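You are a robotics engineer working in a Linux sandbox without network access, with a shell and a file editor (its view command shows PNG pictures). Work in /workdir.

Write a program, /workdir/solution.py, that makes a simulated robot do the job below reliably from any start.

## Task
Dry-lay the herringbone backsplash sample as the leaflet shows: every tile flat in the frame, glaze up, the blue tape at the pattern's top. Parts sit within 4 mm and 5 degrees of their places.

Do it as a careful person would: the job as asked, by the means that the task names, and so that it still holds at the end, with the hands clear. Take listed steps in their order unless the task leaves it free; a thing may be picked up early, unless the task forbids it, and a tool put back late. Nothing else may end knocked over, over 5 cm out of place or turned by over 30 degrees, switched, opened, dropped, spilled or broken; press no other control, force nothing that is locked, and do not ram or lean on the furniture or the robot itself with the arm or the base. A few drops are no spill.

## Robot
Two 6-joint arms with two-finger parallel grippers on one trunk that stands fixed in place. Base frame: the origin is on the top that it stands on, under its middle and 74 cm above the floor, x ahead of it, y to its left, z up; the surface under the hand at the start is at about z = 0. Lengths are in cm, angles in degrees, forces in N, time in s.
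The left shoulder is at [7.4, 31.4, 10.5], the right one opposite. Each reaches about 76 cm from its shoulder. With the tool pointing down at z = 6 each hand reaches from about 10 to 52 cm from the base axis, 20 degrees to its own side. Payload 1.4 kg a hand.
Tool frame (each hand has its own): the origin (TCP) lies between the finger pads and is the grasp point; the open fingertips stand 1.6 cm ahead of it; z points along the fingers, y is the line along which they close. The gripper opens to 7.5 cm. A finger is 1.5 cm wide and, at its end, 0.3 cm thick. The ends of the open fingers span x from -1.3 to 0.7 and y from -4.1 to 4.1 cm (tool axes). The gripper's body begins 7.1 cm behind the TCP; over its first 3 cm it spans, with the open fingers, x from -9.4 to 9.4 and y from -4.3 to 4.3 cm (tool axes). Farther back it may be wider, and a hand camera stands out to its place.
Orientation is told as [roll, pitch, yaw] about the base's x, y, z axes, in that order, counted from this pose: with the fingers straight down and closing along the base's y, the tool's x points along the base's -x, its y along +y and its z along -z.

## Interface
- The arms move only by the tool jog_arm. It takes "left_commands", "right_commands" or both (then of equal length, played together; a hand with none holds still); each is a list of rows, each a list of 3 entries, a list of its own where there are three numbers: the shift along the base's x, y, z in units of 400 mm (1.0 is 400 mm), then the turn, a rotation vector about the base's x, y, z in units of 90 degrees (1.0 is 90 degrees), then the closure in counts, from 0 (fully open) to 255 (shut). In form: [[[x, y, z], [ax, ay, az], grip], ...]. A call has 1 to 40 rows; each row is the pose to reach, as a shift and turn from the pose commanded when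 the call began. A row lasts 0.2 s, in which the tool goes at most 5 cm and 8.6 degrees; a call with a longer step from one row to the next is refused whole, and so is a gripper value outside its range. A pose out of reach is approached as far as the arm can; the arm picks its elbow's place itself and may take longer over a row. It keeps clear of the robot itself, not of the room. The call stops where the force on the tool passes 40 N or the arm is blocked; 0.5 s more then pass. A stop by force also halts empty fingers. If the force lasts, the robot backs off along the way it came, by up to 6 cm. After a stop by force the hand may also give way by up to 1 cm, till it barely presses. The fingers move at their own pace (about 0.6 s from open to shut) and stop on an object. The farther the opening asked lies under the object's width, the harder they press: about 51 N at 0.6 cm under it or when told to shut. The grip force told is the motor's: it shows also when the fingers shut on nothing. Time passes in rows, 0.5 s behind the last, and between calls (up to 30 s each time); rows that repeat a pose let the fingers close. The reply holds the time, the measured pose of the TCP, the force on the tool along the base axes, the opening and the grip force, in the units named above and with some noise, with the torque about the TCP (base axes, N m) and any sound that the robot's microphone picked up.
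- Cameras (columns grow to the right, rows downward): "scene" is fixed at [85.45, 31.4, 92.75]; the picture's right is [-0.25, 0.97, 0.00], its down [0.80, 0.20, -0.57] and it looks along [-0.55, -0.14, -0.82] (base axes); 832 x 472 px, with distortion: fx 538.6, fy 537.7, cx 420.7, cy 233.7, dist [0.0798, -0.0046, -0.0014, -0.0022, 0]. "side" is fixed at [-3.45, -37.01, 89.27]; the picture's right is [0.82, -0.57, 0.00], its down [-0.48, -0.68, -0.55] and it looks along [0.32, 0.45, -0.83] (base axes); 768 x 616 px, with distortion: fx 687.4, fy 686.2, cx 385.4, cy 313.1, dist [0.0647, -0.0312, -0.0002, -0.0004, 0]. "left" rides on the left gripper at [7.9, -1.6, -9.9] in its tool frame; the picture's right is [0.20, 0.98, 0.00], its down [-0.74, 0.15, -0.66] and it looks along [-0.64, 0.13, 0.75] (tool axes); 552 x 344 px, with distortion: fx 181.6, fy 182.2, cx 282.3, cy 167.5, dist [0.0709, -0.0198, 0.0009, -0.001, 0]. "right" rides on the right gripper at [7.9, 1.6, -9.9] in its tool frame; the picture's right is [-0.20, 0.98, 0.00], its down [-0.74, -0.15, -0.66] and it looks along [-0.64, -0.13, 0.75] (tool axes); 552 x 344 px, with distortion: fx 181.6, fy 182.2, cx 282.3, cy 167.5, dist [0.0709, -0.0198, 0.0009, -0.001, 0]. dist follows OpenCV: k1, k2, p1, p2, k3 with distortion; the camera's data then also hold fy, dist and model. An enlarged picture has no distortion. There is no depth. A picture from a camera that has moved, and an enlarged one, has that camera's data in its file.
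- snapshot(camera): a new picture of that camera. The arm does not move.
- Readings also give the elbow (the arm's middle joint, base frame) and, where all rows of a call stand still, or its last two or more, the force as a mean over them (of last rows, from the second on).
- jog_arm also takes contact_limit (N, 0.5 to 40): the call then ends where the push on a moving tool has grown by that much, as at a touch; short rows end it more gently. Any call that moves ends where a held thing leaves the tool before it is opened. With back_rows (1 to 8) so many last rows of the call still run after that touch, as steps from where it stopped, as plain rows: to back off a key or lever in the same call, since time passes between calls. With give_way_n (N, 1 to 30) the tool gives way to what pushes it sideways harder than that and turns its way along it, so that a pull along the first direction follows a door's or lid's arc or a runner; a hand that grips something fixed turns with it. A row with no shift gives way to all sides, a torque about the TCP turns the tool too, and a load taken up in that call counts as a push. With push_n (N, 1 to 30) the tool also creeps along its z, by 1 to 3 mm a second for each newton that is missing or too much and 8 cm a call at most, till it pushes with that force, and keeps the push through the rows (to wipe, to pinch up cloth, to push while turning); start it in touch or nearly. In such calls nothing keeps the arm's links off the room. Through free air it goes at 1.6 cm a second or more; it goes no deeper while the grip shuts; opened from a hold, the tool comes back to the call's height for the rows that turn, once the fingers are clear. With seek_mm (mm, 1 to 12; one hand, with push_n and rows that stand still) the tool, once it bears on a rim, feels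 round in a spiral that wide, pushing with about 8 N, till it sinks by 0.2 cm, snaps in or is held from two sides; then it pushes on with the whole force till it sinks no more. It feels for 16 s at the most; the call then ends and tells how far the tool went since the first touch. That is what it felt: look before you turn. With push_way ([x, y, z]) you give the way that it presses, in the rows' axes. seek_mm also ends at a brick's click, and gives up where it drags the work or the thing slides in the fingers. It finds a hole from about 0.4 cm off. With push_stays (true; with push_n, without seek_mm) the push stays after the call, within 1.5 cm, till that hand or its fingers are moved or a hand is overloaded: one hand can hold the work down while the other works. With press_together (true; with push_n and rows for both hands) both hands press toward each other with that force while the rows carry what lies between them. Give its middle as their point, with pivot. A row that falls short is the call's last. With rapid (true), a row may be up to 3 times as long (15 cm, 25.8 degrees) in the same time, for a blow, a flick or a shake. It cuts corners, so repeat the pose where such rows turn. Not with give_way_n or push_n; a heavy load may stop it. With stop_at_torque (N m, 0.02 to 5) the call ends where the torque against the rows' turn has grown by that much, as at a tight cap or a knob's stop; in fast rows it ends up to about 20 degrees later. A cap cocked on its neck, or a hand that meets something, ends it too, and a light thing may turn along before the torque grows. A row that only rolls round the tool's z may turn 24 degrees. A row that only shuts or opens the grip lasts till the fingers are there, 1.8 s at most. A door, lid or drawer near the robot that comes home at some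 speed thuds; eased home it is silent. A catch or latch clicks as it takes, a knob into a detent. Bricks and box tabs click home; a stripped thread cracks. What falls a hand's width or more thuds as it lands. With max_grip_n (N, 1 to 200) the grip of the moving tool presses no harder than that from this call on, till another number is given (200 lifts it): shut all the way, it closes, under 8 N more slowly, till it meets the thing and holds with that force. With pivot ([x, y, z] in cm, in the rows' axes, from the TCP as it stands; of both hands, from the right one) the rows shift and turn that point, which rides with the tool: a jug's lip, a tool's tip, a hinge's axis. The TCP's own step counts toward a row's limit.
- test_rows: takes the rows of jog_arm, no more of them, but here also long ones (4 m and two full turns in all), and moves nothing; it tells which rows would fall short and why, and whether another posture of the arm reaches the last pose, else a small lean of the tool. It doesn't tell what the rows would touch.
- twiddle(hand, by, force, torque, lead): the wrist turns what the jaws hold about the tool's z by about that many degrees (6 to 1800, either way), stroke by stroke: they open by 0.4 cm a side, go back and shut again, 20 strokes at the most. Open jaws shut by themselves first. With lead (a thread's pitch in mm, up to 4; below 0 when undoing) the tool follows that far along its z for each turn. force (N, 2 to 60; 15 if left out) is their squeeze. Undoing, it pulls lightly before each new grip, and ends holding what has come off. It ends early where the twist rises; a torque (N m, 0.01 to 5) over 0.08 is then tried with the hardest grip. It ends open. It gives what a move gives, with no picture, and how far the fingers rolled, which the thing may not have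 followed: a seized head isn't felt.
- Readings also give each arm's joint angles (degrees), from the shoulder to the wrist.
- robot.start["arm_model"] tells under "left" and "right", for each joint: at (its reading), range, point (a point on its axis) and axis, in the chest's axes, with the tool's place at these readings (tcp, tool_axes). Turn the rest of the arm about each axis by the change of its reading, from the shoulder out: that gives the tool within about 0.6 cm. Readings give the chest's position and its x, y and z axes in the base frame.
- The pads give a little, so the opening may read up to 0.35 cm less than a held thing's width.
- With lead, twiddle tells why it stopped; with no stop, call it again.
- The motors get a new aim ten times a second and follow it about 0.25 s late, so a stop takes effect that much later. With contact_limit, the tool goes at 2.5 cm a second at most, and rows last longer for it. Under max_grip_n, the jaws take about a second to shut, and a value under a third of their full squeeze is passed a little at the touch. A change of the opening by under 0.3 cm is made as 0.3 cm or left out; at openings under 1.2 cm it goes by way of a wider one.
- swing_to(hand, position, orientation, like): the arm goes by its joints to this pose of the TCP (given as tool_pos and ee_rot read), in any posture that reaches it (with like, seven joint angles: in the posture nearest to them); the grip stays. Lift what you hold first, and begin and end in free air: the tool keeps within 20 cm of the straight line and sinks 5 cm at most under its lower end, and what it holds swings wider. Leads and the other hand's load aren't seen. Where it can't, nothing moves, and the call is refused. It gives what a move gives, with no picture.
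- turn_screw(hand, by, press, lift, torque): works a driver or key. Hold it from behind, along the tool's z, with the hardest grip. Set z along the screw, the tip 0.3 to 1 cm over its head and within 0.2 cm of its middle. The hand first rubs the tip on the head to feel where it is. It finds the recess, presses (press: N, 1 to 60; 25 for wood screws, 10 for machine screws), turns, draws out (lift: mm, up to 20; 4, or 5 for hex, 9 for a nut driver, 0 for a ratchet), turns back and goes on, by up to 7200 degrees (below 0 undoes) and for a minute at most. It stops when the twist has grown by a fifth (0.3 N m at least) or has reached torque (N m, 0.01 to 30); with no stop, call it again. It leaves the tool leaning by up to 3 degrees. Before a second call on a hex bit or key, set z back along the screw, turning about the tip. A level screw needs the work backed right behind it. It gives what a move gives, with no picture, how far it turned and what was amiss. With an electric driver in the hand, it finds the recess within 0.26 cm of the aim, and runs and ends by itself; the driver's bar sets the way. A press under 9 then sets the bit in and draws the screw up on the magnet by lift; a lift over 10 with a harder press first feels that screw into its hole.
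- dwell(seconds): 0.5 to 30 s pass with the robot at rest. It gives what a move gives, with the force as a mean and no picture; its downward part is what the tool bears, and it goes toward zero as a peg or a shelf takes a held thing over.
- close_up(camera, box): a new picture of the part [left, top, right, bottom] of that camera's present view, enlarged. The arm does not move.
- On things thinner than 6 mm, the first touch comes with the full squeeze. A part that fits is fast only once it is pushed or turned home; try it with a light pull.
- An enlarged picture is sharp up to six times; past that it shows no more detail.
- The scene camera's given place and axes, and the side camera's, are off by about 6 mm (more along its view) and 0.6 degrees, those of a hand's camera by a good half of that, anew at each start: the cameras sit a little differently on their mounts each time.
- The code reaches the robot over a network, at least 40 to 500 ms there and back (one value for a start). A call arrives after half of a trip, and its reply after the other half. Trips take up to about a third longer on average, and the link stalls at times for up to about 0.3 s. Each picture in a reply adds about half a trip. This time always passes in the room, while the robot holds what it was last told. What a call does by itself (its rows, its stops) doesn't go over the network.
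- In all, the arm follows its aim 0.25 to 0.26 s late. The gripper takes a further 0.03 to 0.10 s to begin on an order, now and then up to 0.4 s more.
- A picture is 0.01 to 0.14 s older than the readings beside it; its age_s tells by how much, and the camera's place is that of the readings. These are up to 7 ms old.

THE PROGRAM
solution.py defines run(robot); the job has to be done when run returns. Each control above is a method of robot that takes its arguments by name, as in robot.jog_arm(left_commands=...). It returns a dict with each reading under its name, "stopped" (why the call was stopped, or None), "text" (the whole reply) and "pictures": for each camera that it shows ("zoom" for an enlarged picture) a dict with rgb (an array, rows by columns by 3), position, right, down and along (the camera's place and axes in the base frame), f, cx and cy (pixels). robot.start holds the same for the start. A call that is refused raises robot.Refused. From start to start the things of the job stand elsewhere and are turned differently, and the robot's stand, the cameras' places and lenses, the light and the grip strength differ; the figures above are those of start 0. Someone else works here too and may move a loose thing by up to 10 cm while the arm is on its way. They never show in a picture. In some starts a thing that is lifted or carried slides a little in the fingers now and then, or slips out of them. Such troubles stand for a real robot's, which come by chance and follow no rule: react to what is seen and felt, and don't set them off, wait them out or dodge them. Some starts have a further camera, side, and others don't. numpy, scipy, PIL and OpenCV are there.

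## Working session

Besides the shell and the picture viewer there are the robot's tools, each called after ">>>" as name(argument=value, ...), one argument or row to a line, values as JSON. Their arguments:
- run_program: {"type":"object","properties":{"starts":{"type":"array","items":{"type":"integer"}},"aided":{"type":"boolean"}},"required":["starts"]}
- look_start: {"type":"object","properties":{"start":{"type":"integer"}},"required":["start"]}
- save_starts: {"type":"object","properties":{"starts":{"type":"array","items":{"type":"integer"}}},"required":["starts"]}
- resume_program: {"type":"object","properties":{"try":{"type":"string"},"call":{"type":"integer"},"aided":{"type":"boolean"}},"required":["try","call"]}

Start 0 reads:
time: 0.0
left_tool_pos: [22.29, 50.59, 12.11]
left_ee_rot: [0.3, 0.4, 0.1]
left_wrist_force: [0.3, -0.2, -0.3]
left_moment: [-0.01, -0.01, 0.0]
left_finger_gap: 7.5
left_grasp_force: 0.0
left_joint angles: [-44.6, 4.4, 0.0, 101.0, 74.7, 90.5, -44.5]
left_elbow: [8.89, 32.8, 36.8]
right_tool_pos: [39.93, -29.78, 13.05]
right_ee_rot: [0.2, -0.2, -0.2]
right_wrist_force: [-0.1, 1.1, -0.8]
right_moment: [0.0, -0.02, -0.01]
right_finger_gap: 7.5
right_grasp_force: 0.0
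right_joint angles: [0.2, 25.0, 0.0, 72.7, 82.0, 89.8, 0.4]
right_elbow: [19.08, -29.91, 34.39]
chest position: [0.01, -0.02, 10.5]
chest axes: [[1.0, 0.0, 0.0], [0.0, 1.0, 0.0], [0.0, 0.0, 1.0]]
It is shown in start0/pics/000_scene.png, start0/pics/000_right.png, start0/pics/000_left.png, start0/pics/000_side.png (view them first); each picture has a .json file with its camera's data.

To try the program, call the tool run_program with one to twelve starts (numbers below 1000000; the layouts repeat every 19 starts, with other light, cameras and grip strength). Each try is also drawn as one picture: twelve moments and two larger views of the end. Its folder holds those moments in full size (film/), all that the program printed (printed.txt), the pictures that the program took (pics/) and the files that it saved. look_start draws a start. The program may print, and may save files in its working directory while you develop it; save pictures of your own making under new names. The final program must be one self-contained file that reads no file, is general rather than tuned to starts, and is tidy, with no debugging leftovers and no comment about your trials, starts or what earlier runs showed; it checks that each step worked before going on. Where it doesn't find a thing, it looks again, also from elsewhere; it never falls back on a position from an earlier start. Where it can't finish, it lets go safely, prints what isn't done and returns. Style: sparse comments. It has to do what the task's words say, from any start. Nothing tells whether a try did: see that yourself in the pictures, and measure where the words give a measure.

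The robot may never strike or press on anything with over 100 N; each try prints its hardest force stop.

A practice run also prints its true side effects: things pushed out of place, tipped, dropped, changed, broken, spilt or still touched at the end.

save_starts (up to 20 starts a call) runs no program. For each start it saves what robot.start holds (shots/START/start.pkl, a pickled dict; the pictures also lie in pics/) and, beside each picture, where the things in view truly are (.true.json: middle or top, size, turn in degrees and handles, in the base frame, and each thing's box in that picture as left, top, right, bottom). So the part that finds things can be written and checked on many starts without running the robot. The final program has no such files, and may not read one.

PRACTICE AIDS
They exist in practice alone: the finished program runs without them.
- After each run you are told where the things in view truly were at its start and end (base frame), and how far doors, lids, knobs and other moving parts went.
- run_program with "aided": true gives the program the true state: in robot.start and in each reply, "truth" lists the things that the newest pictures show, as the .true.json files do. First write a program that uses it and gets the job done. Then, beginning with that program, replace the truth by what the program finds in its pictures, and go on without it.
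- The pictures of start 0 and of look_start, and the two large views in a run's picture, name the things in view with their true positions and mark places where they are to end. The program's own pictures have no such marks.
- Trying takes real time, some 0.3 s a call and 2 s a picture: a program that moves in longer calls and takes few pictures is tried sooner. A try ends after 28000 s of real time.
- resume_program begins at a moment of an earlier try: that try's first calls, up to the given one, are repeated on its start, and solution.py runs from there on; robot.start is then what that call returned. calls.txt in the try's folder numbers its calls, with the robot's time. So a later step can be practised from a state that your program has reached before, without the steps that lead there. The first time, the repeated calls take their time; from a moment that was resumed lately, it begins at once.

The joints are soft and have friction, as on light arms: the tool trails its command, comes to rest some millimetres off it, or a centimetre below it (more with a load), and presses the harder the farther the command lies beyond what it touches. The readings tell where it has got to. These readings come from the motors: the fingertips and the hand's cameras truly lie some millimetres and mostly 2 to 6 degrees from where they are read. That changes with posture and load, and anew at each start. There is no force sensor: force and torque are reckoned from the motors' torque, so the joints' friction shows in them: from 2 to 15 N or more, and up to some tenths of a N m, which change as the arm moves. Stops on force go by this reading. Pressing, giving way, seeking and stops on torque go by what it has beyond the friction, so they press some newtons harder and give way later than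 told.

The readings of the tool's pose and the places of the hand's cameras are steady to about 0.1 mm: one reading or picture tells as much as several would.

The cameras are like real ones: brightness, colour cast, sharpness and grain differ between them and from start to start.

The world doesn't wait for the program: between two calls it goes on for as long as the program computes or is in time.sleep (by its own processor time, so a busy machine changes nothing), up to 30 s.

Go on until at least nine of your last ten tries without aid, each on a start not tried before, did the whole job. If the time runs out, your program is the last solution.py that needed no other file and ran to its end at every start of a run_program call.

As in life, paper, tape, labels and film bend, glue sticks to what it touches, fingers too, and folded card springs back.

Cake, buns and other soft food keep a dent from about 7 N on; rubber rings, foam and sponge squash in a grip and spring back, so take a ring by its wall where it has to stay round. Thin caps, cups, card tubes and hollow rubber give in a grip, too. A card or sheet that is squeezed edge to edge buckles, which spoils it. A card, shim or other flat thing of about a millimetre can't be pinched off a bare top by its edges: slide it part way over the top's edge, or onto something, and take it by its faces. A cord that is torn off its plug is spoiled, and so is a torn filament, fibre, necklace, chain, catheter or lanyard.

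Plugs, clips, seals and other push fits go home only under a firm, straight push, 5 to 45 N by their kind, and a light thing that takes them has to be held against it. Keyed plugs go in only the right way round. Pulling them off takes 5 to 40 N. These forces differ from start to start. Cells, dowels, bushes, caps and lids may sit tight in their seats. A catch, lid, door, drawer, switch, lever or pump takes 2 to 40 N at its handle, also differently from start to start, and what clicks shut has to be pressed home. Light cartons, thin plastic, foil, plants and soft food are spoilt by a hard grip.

```bash
cd /workdir; ls -laR . | head -50; for f in start0/pics/*.json; do echo $f; cat $f; echo; done; nproc; python3 -c "import cv2, scipy, numpy; print(cv2.__version__, scipy.__version__, numpy.__version__)"; python3 --version
```

```text
.:
total 16
drwxr-xr-x  4 agent agent 4096 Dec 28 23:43 .
drwxr-xr-x 22 root  root  4096 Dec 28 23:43 ..
drwxr-xr-x  2 agent agent 4096 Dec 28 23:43 pics
drwxr-xr-x  3 agent agent 4096 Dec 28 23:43 start0

./pics:
total 8
drwxr-xr-x 2 agent agent 4096 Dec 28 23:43 .
drwxr-xr-x 4 agent agent 4096 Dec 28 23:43 ..

./start0:
total 12
drwxr-xr-x 3 agent agent 4096 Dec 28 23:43 .
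drwxr-xr-x 4 agent agent 4096 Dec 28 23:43 ..
drwxr-xr-x 2 agent agent 4096 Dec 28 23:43 pics

./start0/pics:
total 1744
drwxr-xr-x 2 agent agent   4096 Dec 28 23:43 .
drwxr-xr-x 3 agent agent   4096 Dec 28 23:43 ..
-rw-r--r-- 1 agent agent    272 Jan  1  1970 000_left.json
-rw-r--r-- 1 agent agent 306064 Jan  1  1970 000_left.png
-rw-r--r-- 1 agent agent    274 Jan  1  1970 000_right.json
-rw-r--r-- 1 agent agent 241579 Jan  1  1970 000_right.png
-rw-r--r-- 1 agent agent    273 Jan  1  1970 000_scene.json
-rw-r--r-- 1 agent agent 513188 Jan  1  1970 000_scene.png
-rw-r--r-- 1 agent agent    275 Jan  1  1970 000_side.json
-rw-r--r-- 1 agent agent 695347 Jan  1  1970 000_side.png
start0/pics/000_left.json
{"position": [14.52, 48.9, 22.13], "right": [-0.2033, 0.9791, 0.0082], "down": [0.7432, 0.1488, 0.6523], "along": [0.6374, 0.1387, -0.7579], "f": 181.6, "cx": 282.3, "cy": 167.5, "fy": 182.2, "dist": [0.0709, -0.0198, 0.0009, -0.001, 0], "model": "radial", "age_s": 0.033}
start0/pics/000_right.json
{"position": [31.93, -28.16, 22.97], "right": [0.2071, 0.9783, 0.0056], "down": [0.7351, -0.1594, 0.659], "along": [0.6456, -0.1323, -0.7521], "f": 181.6, "cx": 282.3, "cy": 167.5, "fy": 182.2, "dist": [0.0709, -0.0198, 0.0009, -0.001, 0], "model": "radial", "age_s": 0.051}
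start0/pics/000_scene.json
{"position": [85.45, 31.4, 92.75], "right": [-0.2464, 0.9692, 0.0], "down": [0.799, 0.2031, -0.5661], "along": [-0.5486, -0.1395, -0.8244], "f": 538.6, "cx": 420.7, "cy": 233.7, "fy": 537.7, "dist": [0.0798, -0.0046, -0.0014, -0.0022, 0], "model": "radial", "age_s": 0.035}
start0/pics/000_side.json
{"position": [-3.45, -37.01, 89.27], "right": [0.8186, -0.5743, 0.0], "down": [-0.4788, -0.6826, -0.5521], "along": [0.3171, 0.452, -0.8338], "f": 687.4, "cx": 385.4, "cy": 313.1, "fy": 686.2, "dist": [0.0647, -0.0312, -0.0002, -0.0004, 0], "model": "radial", "age_s": 0.019}
2
4.12.0 1.16.1 2.3.5
Python 3.13.15
```

View /workdir/start0/pics/000_scene.png

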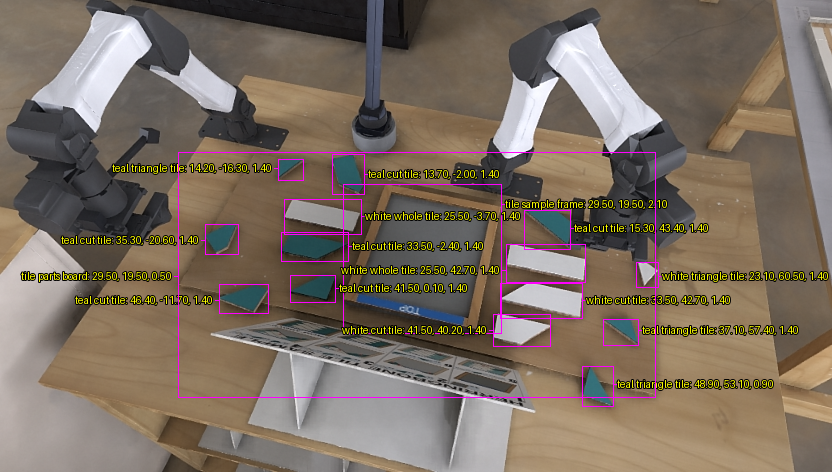

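View /workdir/start0/pics/000_side.png

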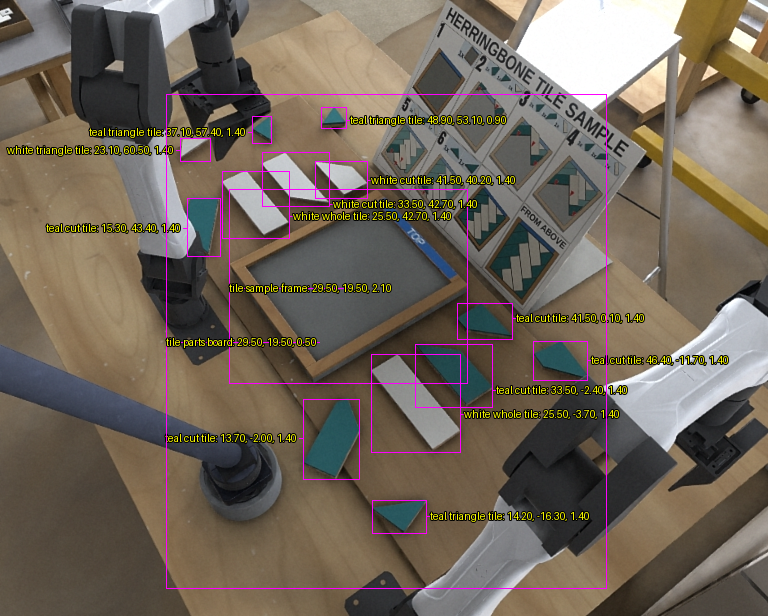

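View /workdir/start0/pics/000_left.png

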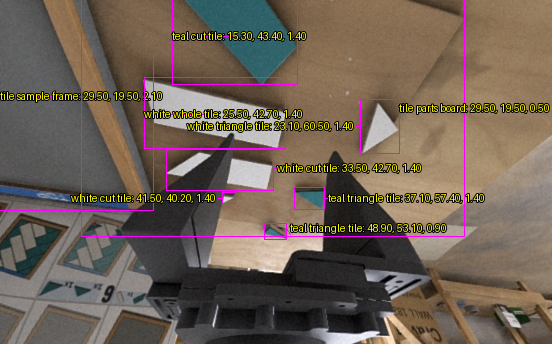

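View /workdir/start0/pics/000_right.png

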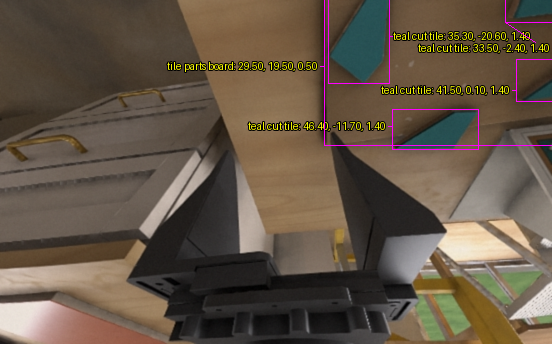

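>>> save_starts(
  starts=[0,1,2,3,4,5,6,7,8,9,10,11,12,13,14,15,16,17,18],
)

```text
shots/0: start.pkl, pics/000_scene.true.json, pics/000_right.true.json, pics/000_left.true.json, pics/000_side.true.json
shots/1: start.pkl, pics/000_scene.true.json, pics/000_right.true.json, pics/000_left.true.json, pics/000_side.true.json
shots/2: start.pkl, pics/000_scene.true.json, pics/000_right.true.json, pics/000_left.true.json, pics/000_side.true.json
shots/3: start.pkl, pics/000_scene.true.json, pics/000_right.true.json, pics/000_left.true.json, pics/000_side.true.json
shots/4: start.pkl, pics/000_scene.true.json, pics/000_right.true.json, pics/000_left.true.json, pics/000_side.true.json
shots/5: start.pkl, pics/000_scene.true.json, pics/000_right.true.json, pics/000_left.true.json, pics/000_side.true.json
shots/6: start.pkl, pics/000_scene.true.json, pics/000_right.true.json, pics/000_left.true.json, pics/000_side.true.json
shots/7: start.pkl, pics/000_scene.true.json, pics/000_right.true.json, pics/000_left.true.json, pics/000_side.true.json
shots/8: start.pkl, pics/000_scene.true.json, pics/000_right.true.json, pics/000_left.true.json, pics/000_side.true.json
shots/9: start.pkl, pics/000_scene.true.json, pics/000_right.true.json, pics/000_left.true.json, pics/000_side.true.json
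shots/10: start.pkl, pics/000_scene.true.json, pics/000_right.true.json, pics/000_left.true.json, pics/000_side.true.json
shots/11: start.pkl, pics/000_scene.true.json, pics/000_right.true.json, pics/000_left.true.json, pics/000_side.true.json
shots/12: start.pkl, pics/000_scene.true.json, pics/000_right.true.json, pics/000_left.true.json, pics/000_side.true.json
shots/13: start.pkl, pics/000_scene.true.json, pics/000_right.true.json, pics/000_left.true.json, pics/000_side.true.json
shots/14: start.pkl, pics/000_scene.true.json, pics/000_right.true.json, pics/000_left.true.json, pics/000_side.true.json
shots/15: start.pkl, pics/000_scene.true.json, pics/000_right.true.json, pics/000_left.true.json, pics/000_side.true.json
shots/16: start.pkl, pics/000_scene.true.json, pics/000_right.true.json, pics/000_left.true.json, pics/000_side.true.json
shots/17: start.pkl, pics/000_scene.true.json, pics/000_right.true.json, pics/000_left.true.json, pics/000_side.true.json
shots/18: start.pkl, pics/000_scene.true.json, pics/000_right.true.json, pics/000_left.true.json, pics/000_side.true.json
```

```bash
cd /workdir; ls -la shots/0 shots/0/pics; cat shots/0/pics/000_scene.true.json; python3 -c "
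import pickle
d=pickle.load(open('shots/0/start.pkl','rb'))
for k,v in d.items():
    if k=='pictures':
        for c,p in v.items(): print(c,{kk:(vv if kk!='rgb' else vv.shape) for kk,vv in p.items()})
    else: print(k,':',v)
"
```

```text
shots/0:
total 3668
drwxr-xr-x  3 agent agent    4096 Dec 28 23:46 .
drwxr-xr-x 21 agent agent    4096 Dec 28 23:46 ..
drwxr-xr-x  2 agent agent    4096 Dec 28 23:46 pics
-rw-r--r--  1 agent agent 3742131 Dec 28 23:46 start.pkl

shots/0/pics:
total 1776
drwxr-xr-x 2 agent agent   4096 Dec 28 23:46 .
drwxr-xr-x 3 agent agent   4096 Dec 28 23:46 ..
-rw-r--r-- 1 agent agent    272 Jan  1  1970 000_left.json
-rw-r--r-- 1 agent agent 311128 Jan  1  1970 000_left.png
-rw-r--r-- 1 agent agent   2446 Jan  1  1970 000_left.true.json
-rw-r--r-- 1 agent agent    274 Jan  1  1970 000_right.json
-rw-r--r-- 1 agent agent 244956 Jan  1  1970 000_right.png
-rw-r--r-- 1 agent agent   2332 Jan  1  1970 000_right.true.json
-rw-r--r-- 1 agent agent    273 Jan  1  1970 000_scene.json
-rw-r--r-- 1 agent agent 510172 Jan  1  1970 000_scene.png
-rw-r--r-- 1 agent agent   2654 Jan  1  1970 000_scene.true.json
-rw-r--r-- 1 agent agent    275 Jan  1  1970 000_side.json
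-rw-r--r-- 1 agent agent 707353 Jan  1  1970 000_side.png
-rw-r--r-- 1 agent agent   2624 Jan  1  1970 000_side.true.json
{"time_s": 0.0, "things": [{"name": "tile sample frame", "centre": [29.5, 19.5, 2.1], "size": [25.0, 28.5, 2.3], "yaw": -90.0, "tilt": 0, "foot_top_z": [0.9, 3.2], "box": [343, 184, 501, 333]}, {"name": "white triangle tile", "centre": [23.1, 60.5, 1.4], "size": [4.7, 4.7, 1.0], "yaw": -31.0, "tilt": 0, "foot_top_z": [0.9, 1.9], "box": [636, 262, 658, 287]}, {"name": "teal triangle tile", "centre": [48.9, 53.1, 0.9], "size": [7.1, 3.6, 1.0], "yaw": -140.0, "tilt": 18, "foot_top_z": [-0.8, 2.5], "box": [582, 366, 613, 406]}, {"name": "teal cut tile", "centre": [35.3, -20.6, 1.4], "size": [6.1, 4.8, 1.0], "yaw": 140.0, "tilt": 0, "foot_top_z": [0.9, 1.9], "box": [205, 224, 238, 254]}, {"name": "white cut tile", "centre": [33.5, 42.7, 1.4], "size": [14.7, 4.8, 1.0], "yaw": -90.0, "tilt": 0, "foot_top_z": [0.9, 1.9], "box": [500, 283, 582, 318]}, {"name": "teal cut tile", "centre": [33.5, -2.4, 1.4], "size": [12.2, 4.8, 1.0], "yaw": -90.0, "tilt": 0, "foot_top_z": [0.9, 1.9], "box": [281, 232, 348, 261]}, {"name": "teal cut tile", "centre": [41.5, 0.1, 1.4], "size": [7.2, 4.8, 1.0], "yaw": -90.0, "tilt": 0, "foot_top_z": [0.9, 1.9], "box": [290, 275, 335, 302]}, {"name": "white whole tile", "centre": [25.5, 42.7, 1.4], "size": [14.8, 4.8, 1.0], "yaw": -90.0, "tilt": 0, "foot_top_z": [0.9, 1.9], "box": [506, 244, 585, 282]}, {"name": "teal cut tile", "centre": [15.3, 43.4, 1.4], "size": [12.2, 4.8, 1.0], "yaw": 55.0, "tilt": 0, "foot_top_z": [0.9, 1.9], "box": [524, 210, 570, 249]}, {"name": "teal cut tile", "centre": [46.4, -11.7, 1.4], "size": [7.2, 4.8, 1.0], "yaw": -98.0, "tilt": 0, "foot_top_z": [0.9, 1.9], "box": [219, 284, 268, 313]}, {"name": "white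 whole tile", "centre": [25.5, -3.7, 1.4], "size": [14.8, 4.8, 1.0], "yaw": -90.0, "tilt": 0, "foot_top_z": [0.9, 1.9], "box": [284, 199, 361, 234]}, {"name": "teal cut tile", "centre": [13.7, -2.0, 1.4], "size": [11.1, 4.8, 1.0], "yaw": -149.0, "tilt": 0, "foot_top_z": [0.9, 1.9], "box": [332, 154, 364, 194]}, {"name": "white cut tile", "centre": [41.5, 40.2, 1.4], "size": [9.7, 4.8, 1.0], "yaw": -90.0, "tilt": 0, "foot_top_z": [0.9, 1.9], "box": [493, 314, 550, 346]}, {"name": "teal triangle tile", "centre": [14.2, -16.3, 1.4], "size": [7.1, 3.6, 1.0], "yaw": 153.0, "tilt": 0, "foot_top_z": [0.9, 1.9], "box": [278, 159, 303, 180]}, {"name": "teal triangle tile", "centre": [37.1, 57.4, 1.4], "size": [4.7, 4.7, 1.0], "yaw": 107.0, "tilt": 0, "foot_top_z": [0.9, 1.9], "box": [603, 319, 638, 345]}, {"name": "tile parts board", "centre": [29.5, 19.5, 0.5], "size": [88.0, 35.0, 0.9], "yaw": -90.0, "tilt": 0, "foot_top_z": [0.0, 0.9], "box": [178, 152, 655, 397]}]}stopped : None
text : time: 0.0
left_tool_pos: [22.29, 50.59, 12.11]
left_ee_rot: [0.3, 0.4, 0.1]
left_wrist_force: [0.3, -0.2, -0.3]
left_moment: [-0.01, -0.01, 0.0]
left_finger_gap: 7.5
left_grasp_force: 0.0
left_joint angles: [-44.6, 4.4, 0.0, 101.0, 74.7, 90.5, -44.5]
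left_elbow: [8.89, 32.8, 36.8]
right_tool_pos: [39.93, -29.78, 13.05]
right_ee_rot: [0.2, -0.2, -0.2]
right_wrist_force: [-0.1, 1.1, -0.8]
right_moment: [0.0, -0.02, -0.01]
right_finger_gap: 7.5
right_grasp_force: 0.0
right_joint angles: [0.2, 25.0, 0.0, 72.7, 82.0, 89.8, 0.4]
right_elbow: [19.08, -29.91, 34.39]
chest position: [0.01, -0.02, 10.5]
chest axes: [[1.0, 0.0, 0.0], [0.0, 1.0, 0.0], [0.0, 0.0, 1.0]]
time : 0.0
left_tool_pos : [22.29, 50.59, 12.11]
left_ee_rot : [0.3, 0.4, 0.1]
left_wrist_force : [0.3, -0.2, -0.3]
left_moment : [-0.01, -0.01, 0.0]
left_finger_gap : 7.5
left_grasp_force : 0.0
left_joint angles : [-44.6, 4.4, 0.0, 101.0, 74.7, 90.5, -44.5]
left_elbow : [8.89, 32.8, 36.8]
right_tool_pos : [39.93, -29.78, 13.05]
right_ee_rot : [0.2, -0.2, -0.2]
right_wrist_force : [-0.1, 1.1, -0.8]
right_moment : [0.0, -0.02, -0.01]
right_finger_gap : 7.5
right_grasp_force : 0.0
right_joint angles : [0.2, 25.0, 0.0, 72.7, 82.0, 89.8, 0.4]
right_elbow : [19.08, -29.91, 34.39]
chest position : [0.01, -0.02, 10.5]
chest axes : [[1.0, 0.0, 0.0], [0.0, 1.0, 0.0], [0.0, 0.0, 1.0]]
scene {'position': array([85.45, 31.4 , 92.75]), 'right': array([-0.2464,  0.9692,  0.    ]), 'down': array([ 0.799 ,  0.2031, -0.5661]), 'along': array([-0.5486, -0.1395, -0.8244]), 'f': 538.6, 'cx': 420.7, 'cy': 233.7, 'fy': 537.7, 'dist': array([ 0.0798, -0.0046, -0.0014, -0.0022,  0.    ]), 'model': 'radial', 'age_s': 0.035, 'rgb': (472, 832, 3)}
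right {'position': array([ 31.93, -28.16,  22.97]), 'right': array([0.2071, 0.9783, 0.0056]), 'down': array([ 0.7351, -0.1594,  0.659 ]), 'along': array([ 0.6456, -0.1323, -0.7521]), 'f': 181.6, 'cx': 282.3, 'cy': 167.5, 'fy': 182.2, 'dist': array([ 0.0709, -0.0198,  0.0009, -0.001 ,  0.    ]), 'model': 'radial', 'age_s': 0.051, 'rgb': (344, 552, 3)}
left {'position': array([14.52, 48.9 , 22.13]), 'right': array([-0.2033,  0.9791,  0.0082]), 'down': array([0.7432, 0.1488, 0.6523]), 'along': array([ 0.6374,  0.1387, -0.7579]), 'f': 181.6, 'cx': 282.3, 'cy': 167.5, 'fy': 182.2, 'dist': array([ 0.0709, -0.0198,  0.0009, -0.001 ,  0.    ]), 'model': 'radial', 'age_s': 0.033, 'rgb': (344, 552, 3)}
side {'position': array([ -3.45, -37.01,  89.27]), 'right': array([ 0.8186, -0.5743,  0.    ]), 'down': array([-0.4788, -0.6826, -0.5521]), 'along': array([ 0.3171,  0.452 , -0.8338]), 'f': 687.4, 'cx': 385.4, 'cy': 313.1, 'fy': 686.2, 'dist': array([ 0.0647, -0.0312, -0.0002, -0.0004,  0.    ]), 'model': 'radial', 'age_s': 0.019, 'rgb': (616, 768, 3)}
arm_model : {'left': {'at': [-44.57, 4.41, 0.0, 100.97, 74.71, 90.5, -44.48], 'range': [[-148.0, 173.0], [-88.0, 118.0], [0.0, 0.0], [2.0, 175.0], [-88.0, 88.0], [2.0, 178.0], [-118.0, 118.0]], 'point': [[6.0, 30.0, -4.09], [7.43, 31.4, 0.0], [7.43, 31.4, 0.0], [8.87, 32.83, 26.33], [26.84, 50.52, 25.61], [29.64, 53.29, 18.2], [26.8, 50.53, 14.68]], 'axis': [[0.0, 0.0, -1.0], [-0.7017, 0.7124, 0.0], [0.0, 0.0, 0.0], [-0.7017, 0.7124, 0.0], [-0.7017, 0.7124, 0.0], [0.7124, 0.7017, -0.0017], [0.0073, -0.005, 1.0]], 'slides': [False, False, False, False, False, False, False], 'tcp': [22.3, 50.59, 1.61], 'tool_axes': [[-1.0, -0.0015, 0.0073], [-0.0015, 1.0, 0.0051], [-0.0073, 0.005, -1.0]]}, 'right': {'at': [0.23, 24.96, 0.0, 72.75, 82.04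, 89.83, 0.39], 'range': [[-148.0, 173.0], [-88.0, 118.0], [0.0, 0.0], [2.0, 175.0], [-88.0, 88.0], [2.0, 178.0], [-118.0, 118.0]], 'point': [[6.0, -30.0, -4.09], [8.0, -29.99, 0.0], [8.0, -29.99, 0.0], [19.14, -29.94, 23.94], [44.22, -29.84, 26.6], [48.21, -29.83, 19.21], [44.27, -29.83, 15.67]], 'axis': [[0.0, 0.0, 1.0], [-0.004, 1.0, 0.0], [0.0, 0.0, 0.0], [-0.004, 1.0, 0.0], [-0.004, 1.0, 0.0], [-1.0, -0.004, -0.0044], [0.0044, 0.003, -1.0]], 'slides': [False, False, False, False, False, False, False], 'tcp': [39.93, -29.78, 2.55], 'tool_axes': [[-1.0, 0.0028, -0.0043], [0.0028, 1.0, 0.003], [0.0044, 0.003, -1.0]]}}
```

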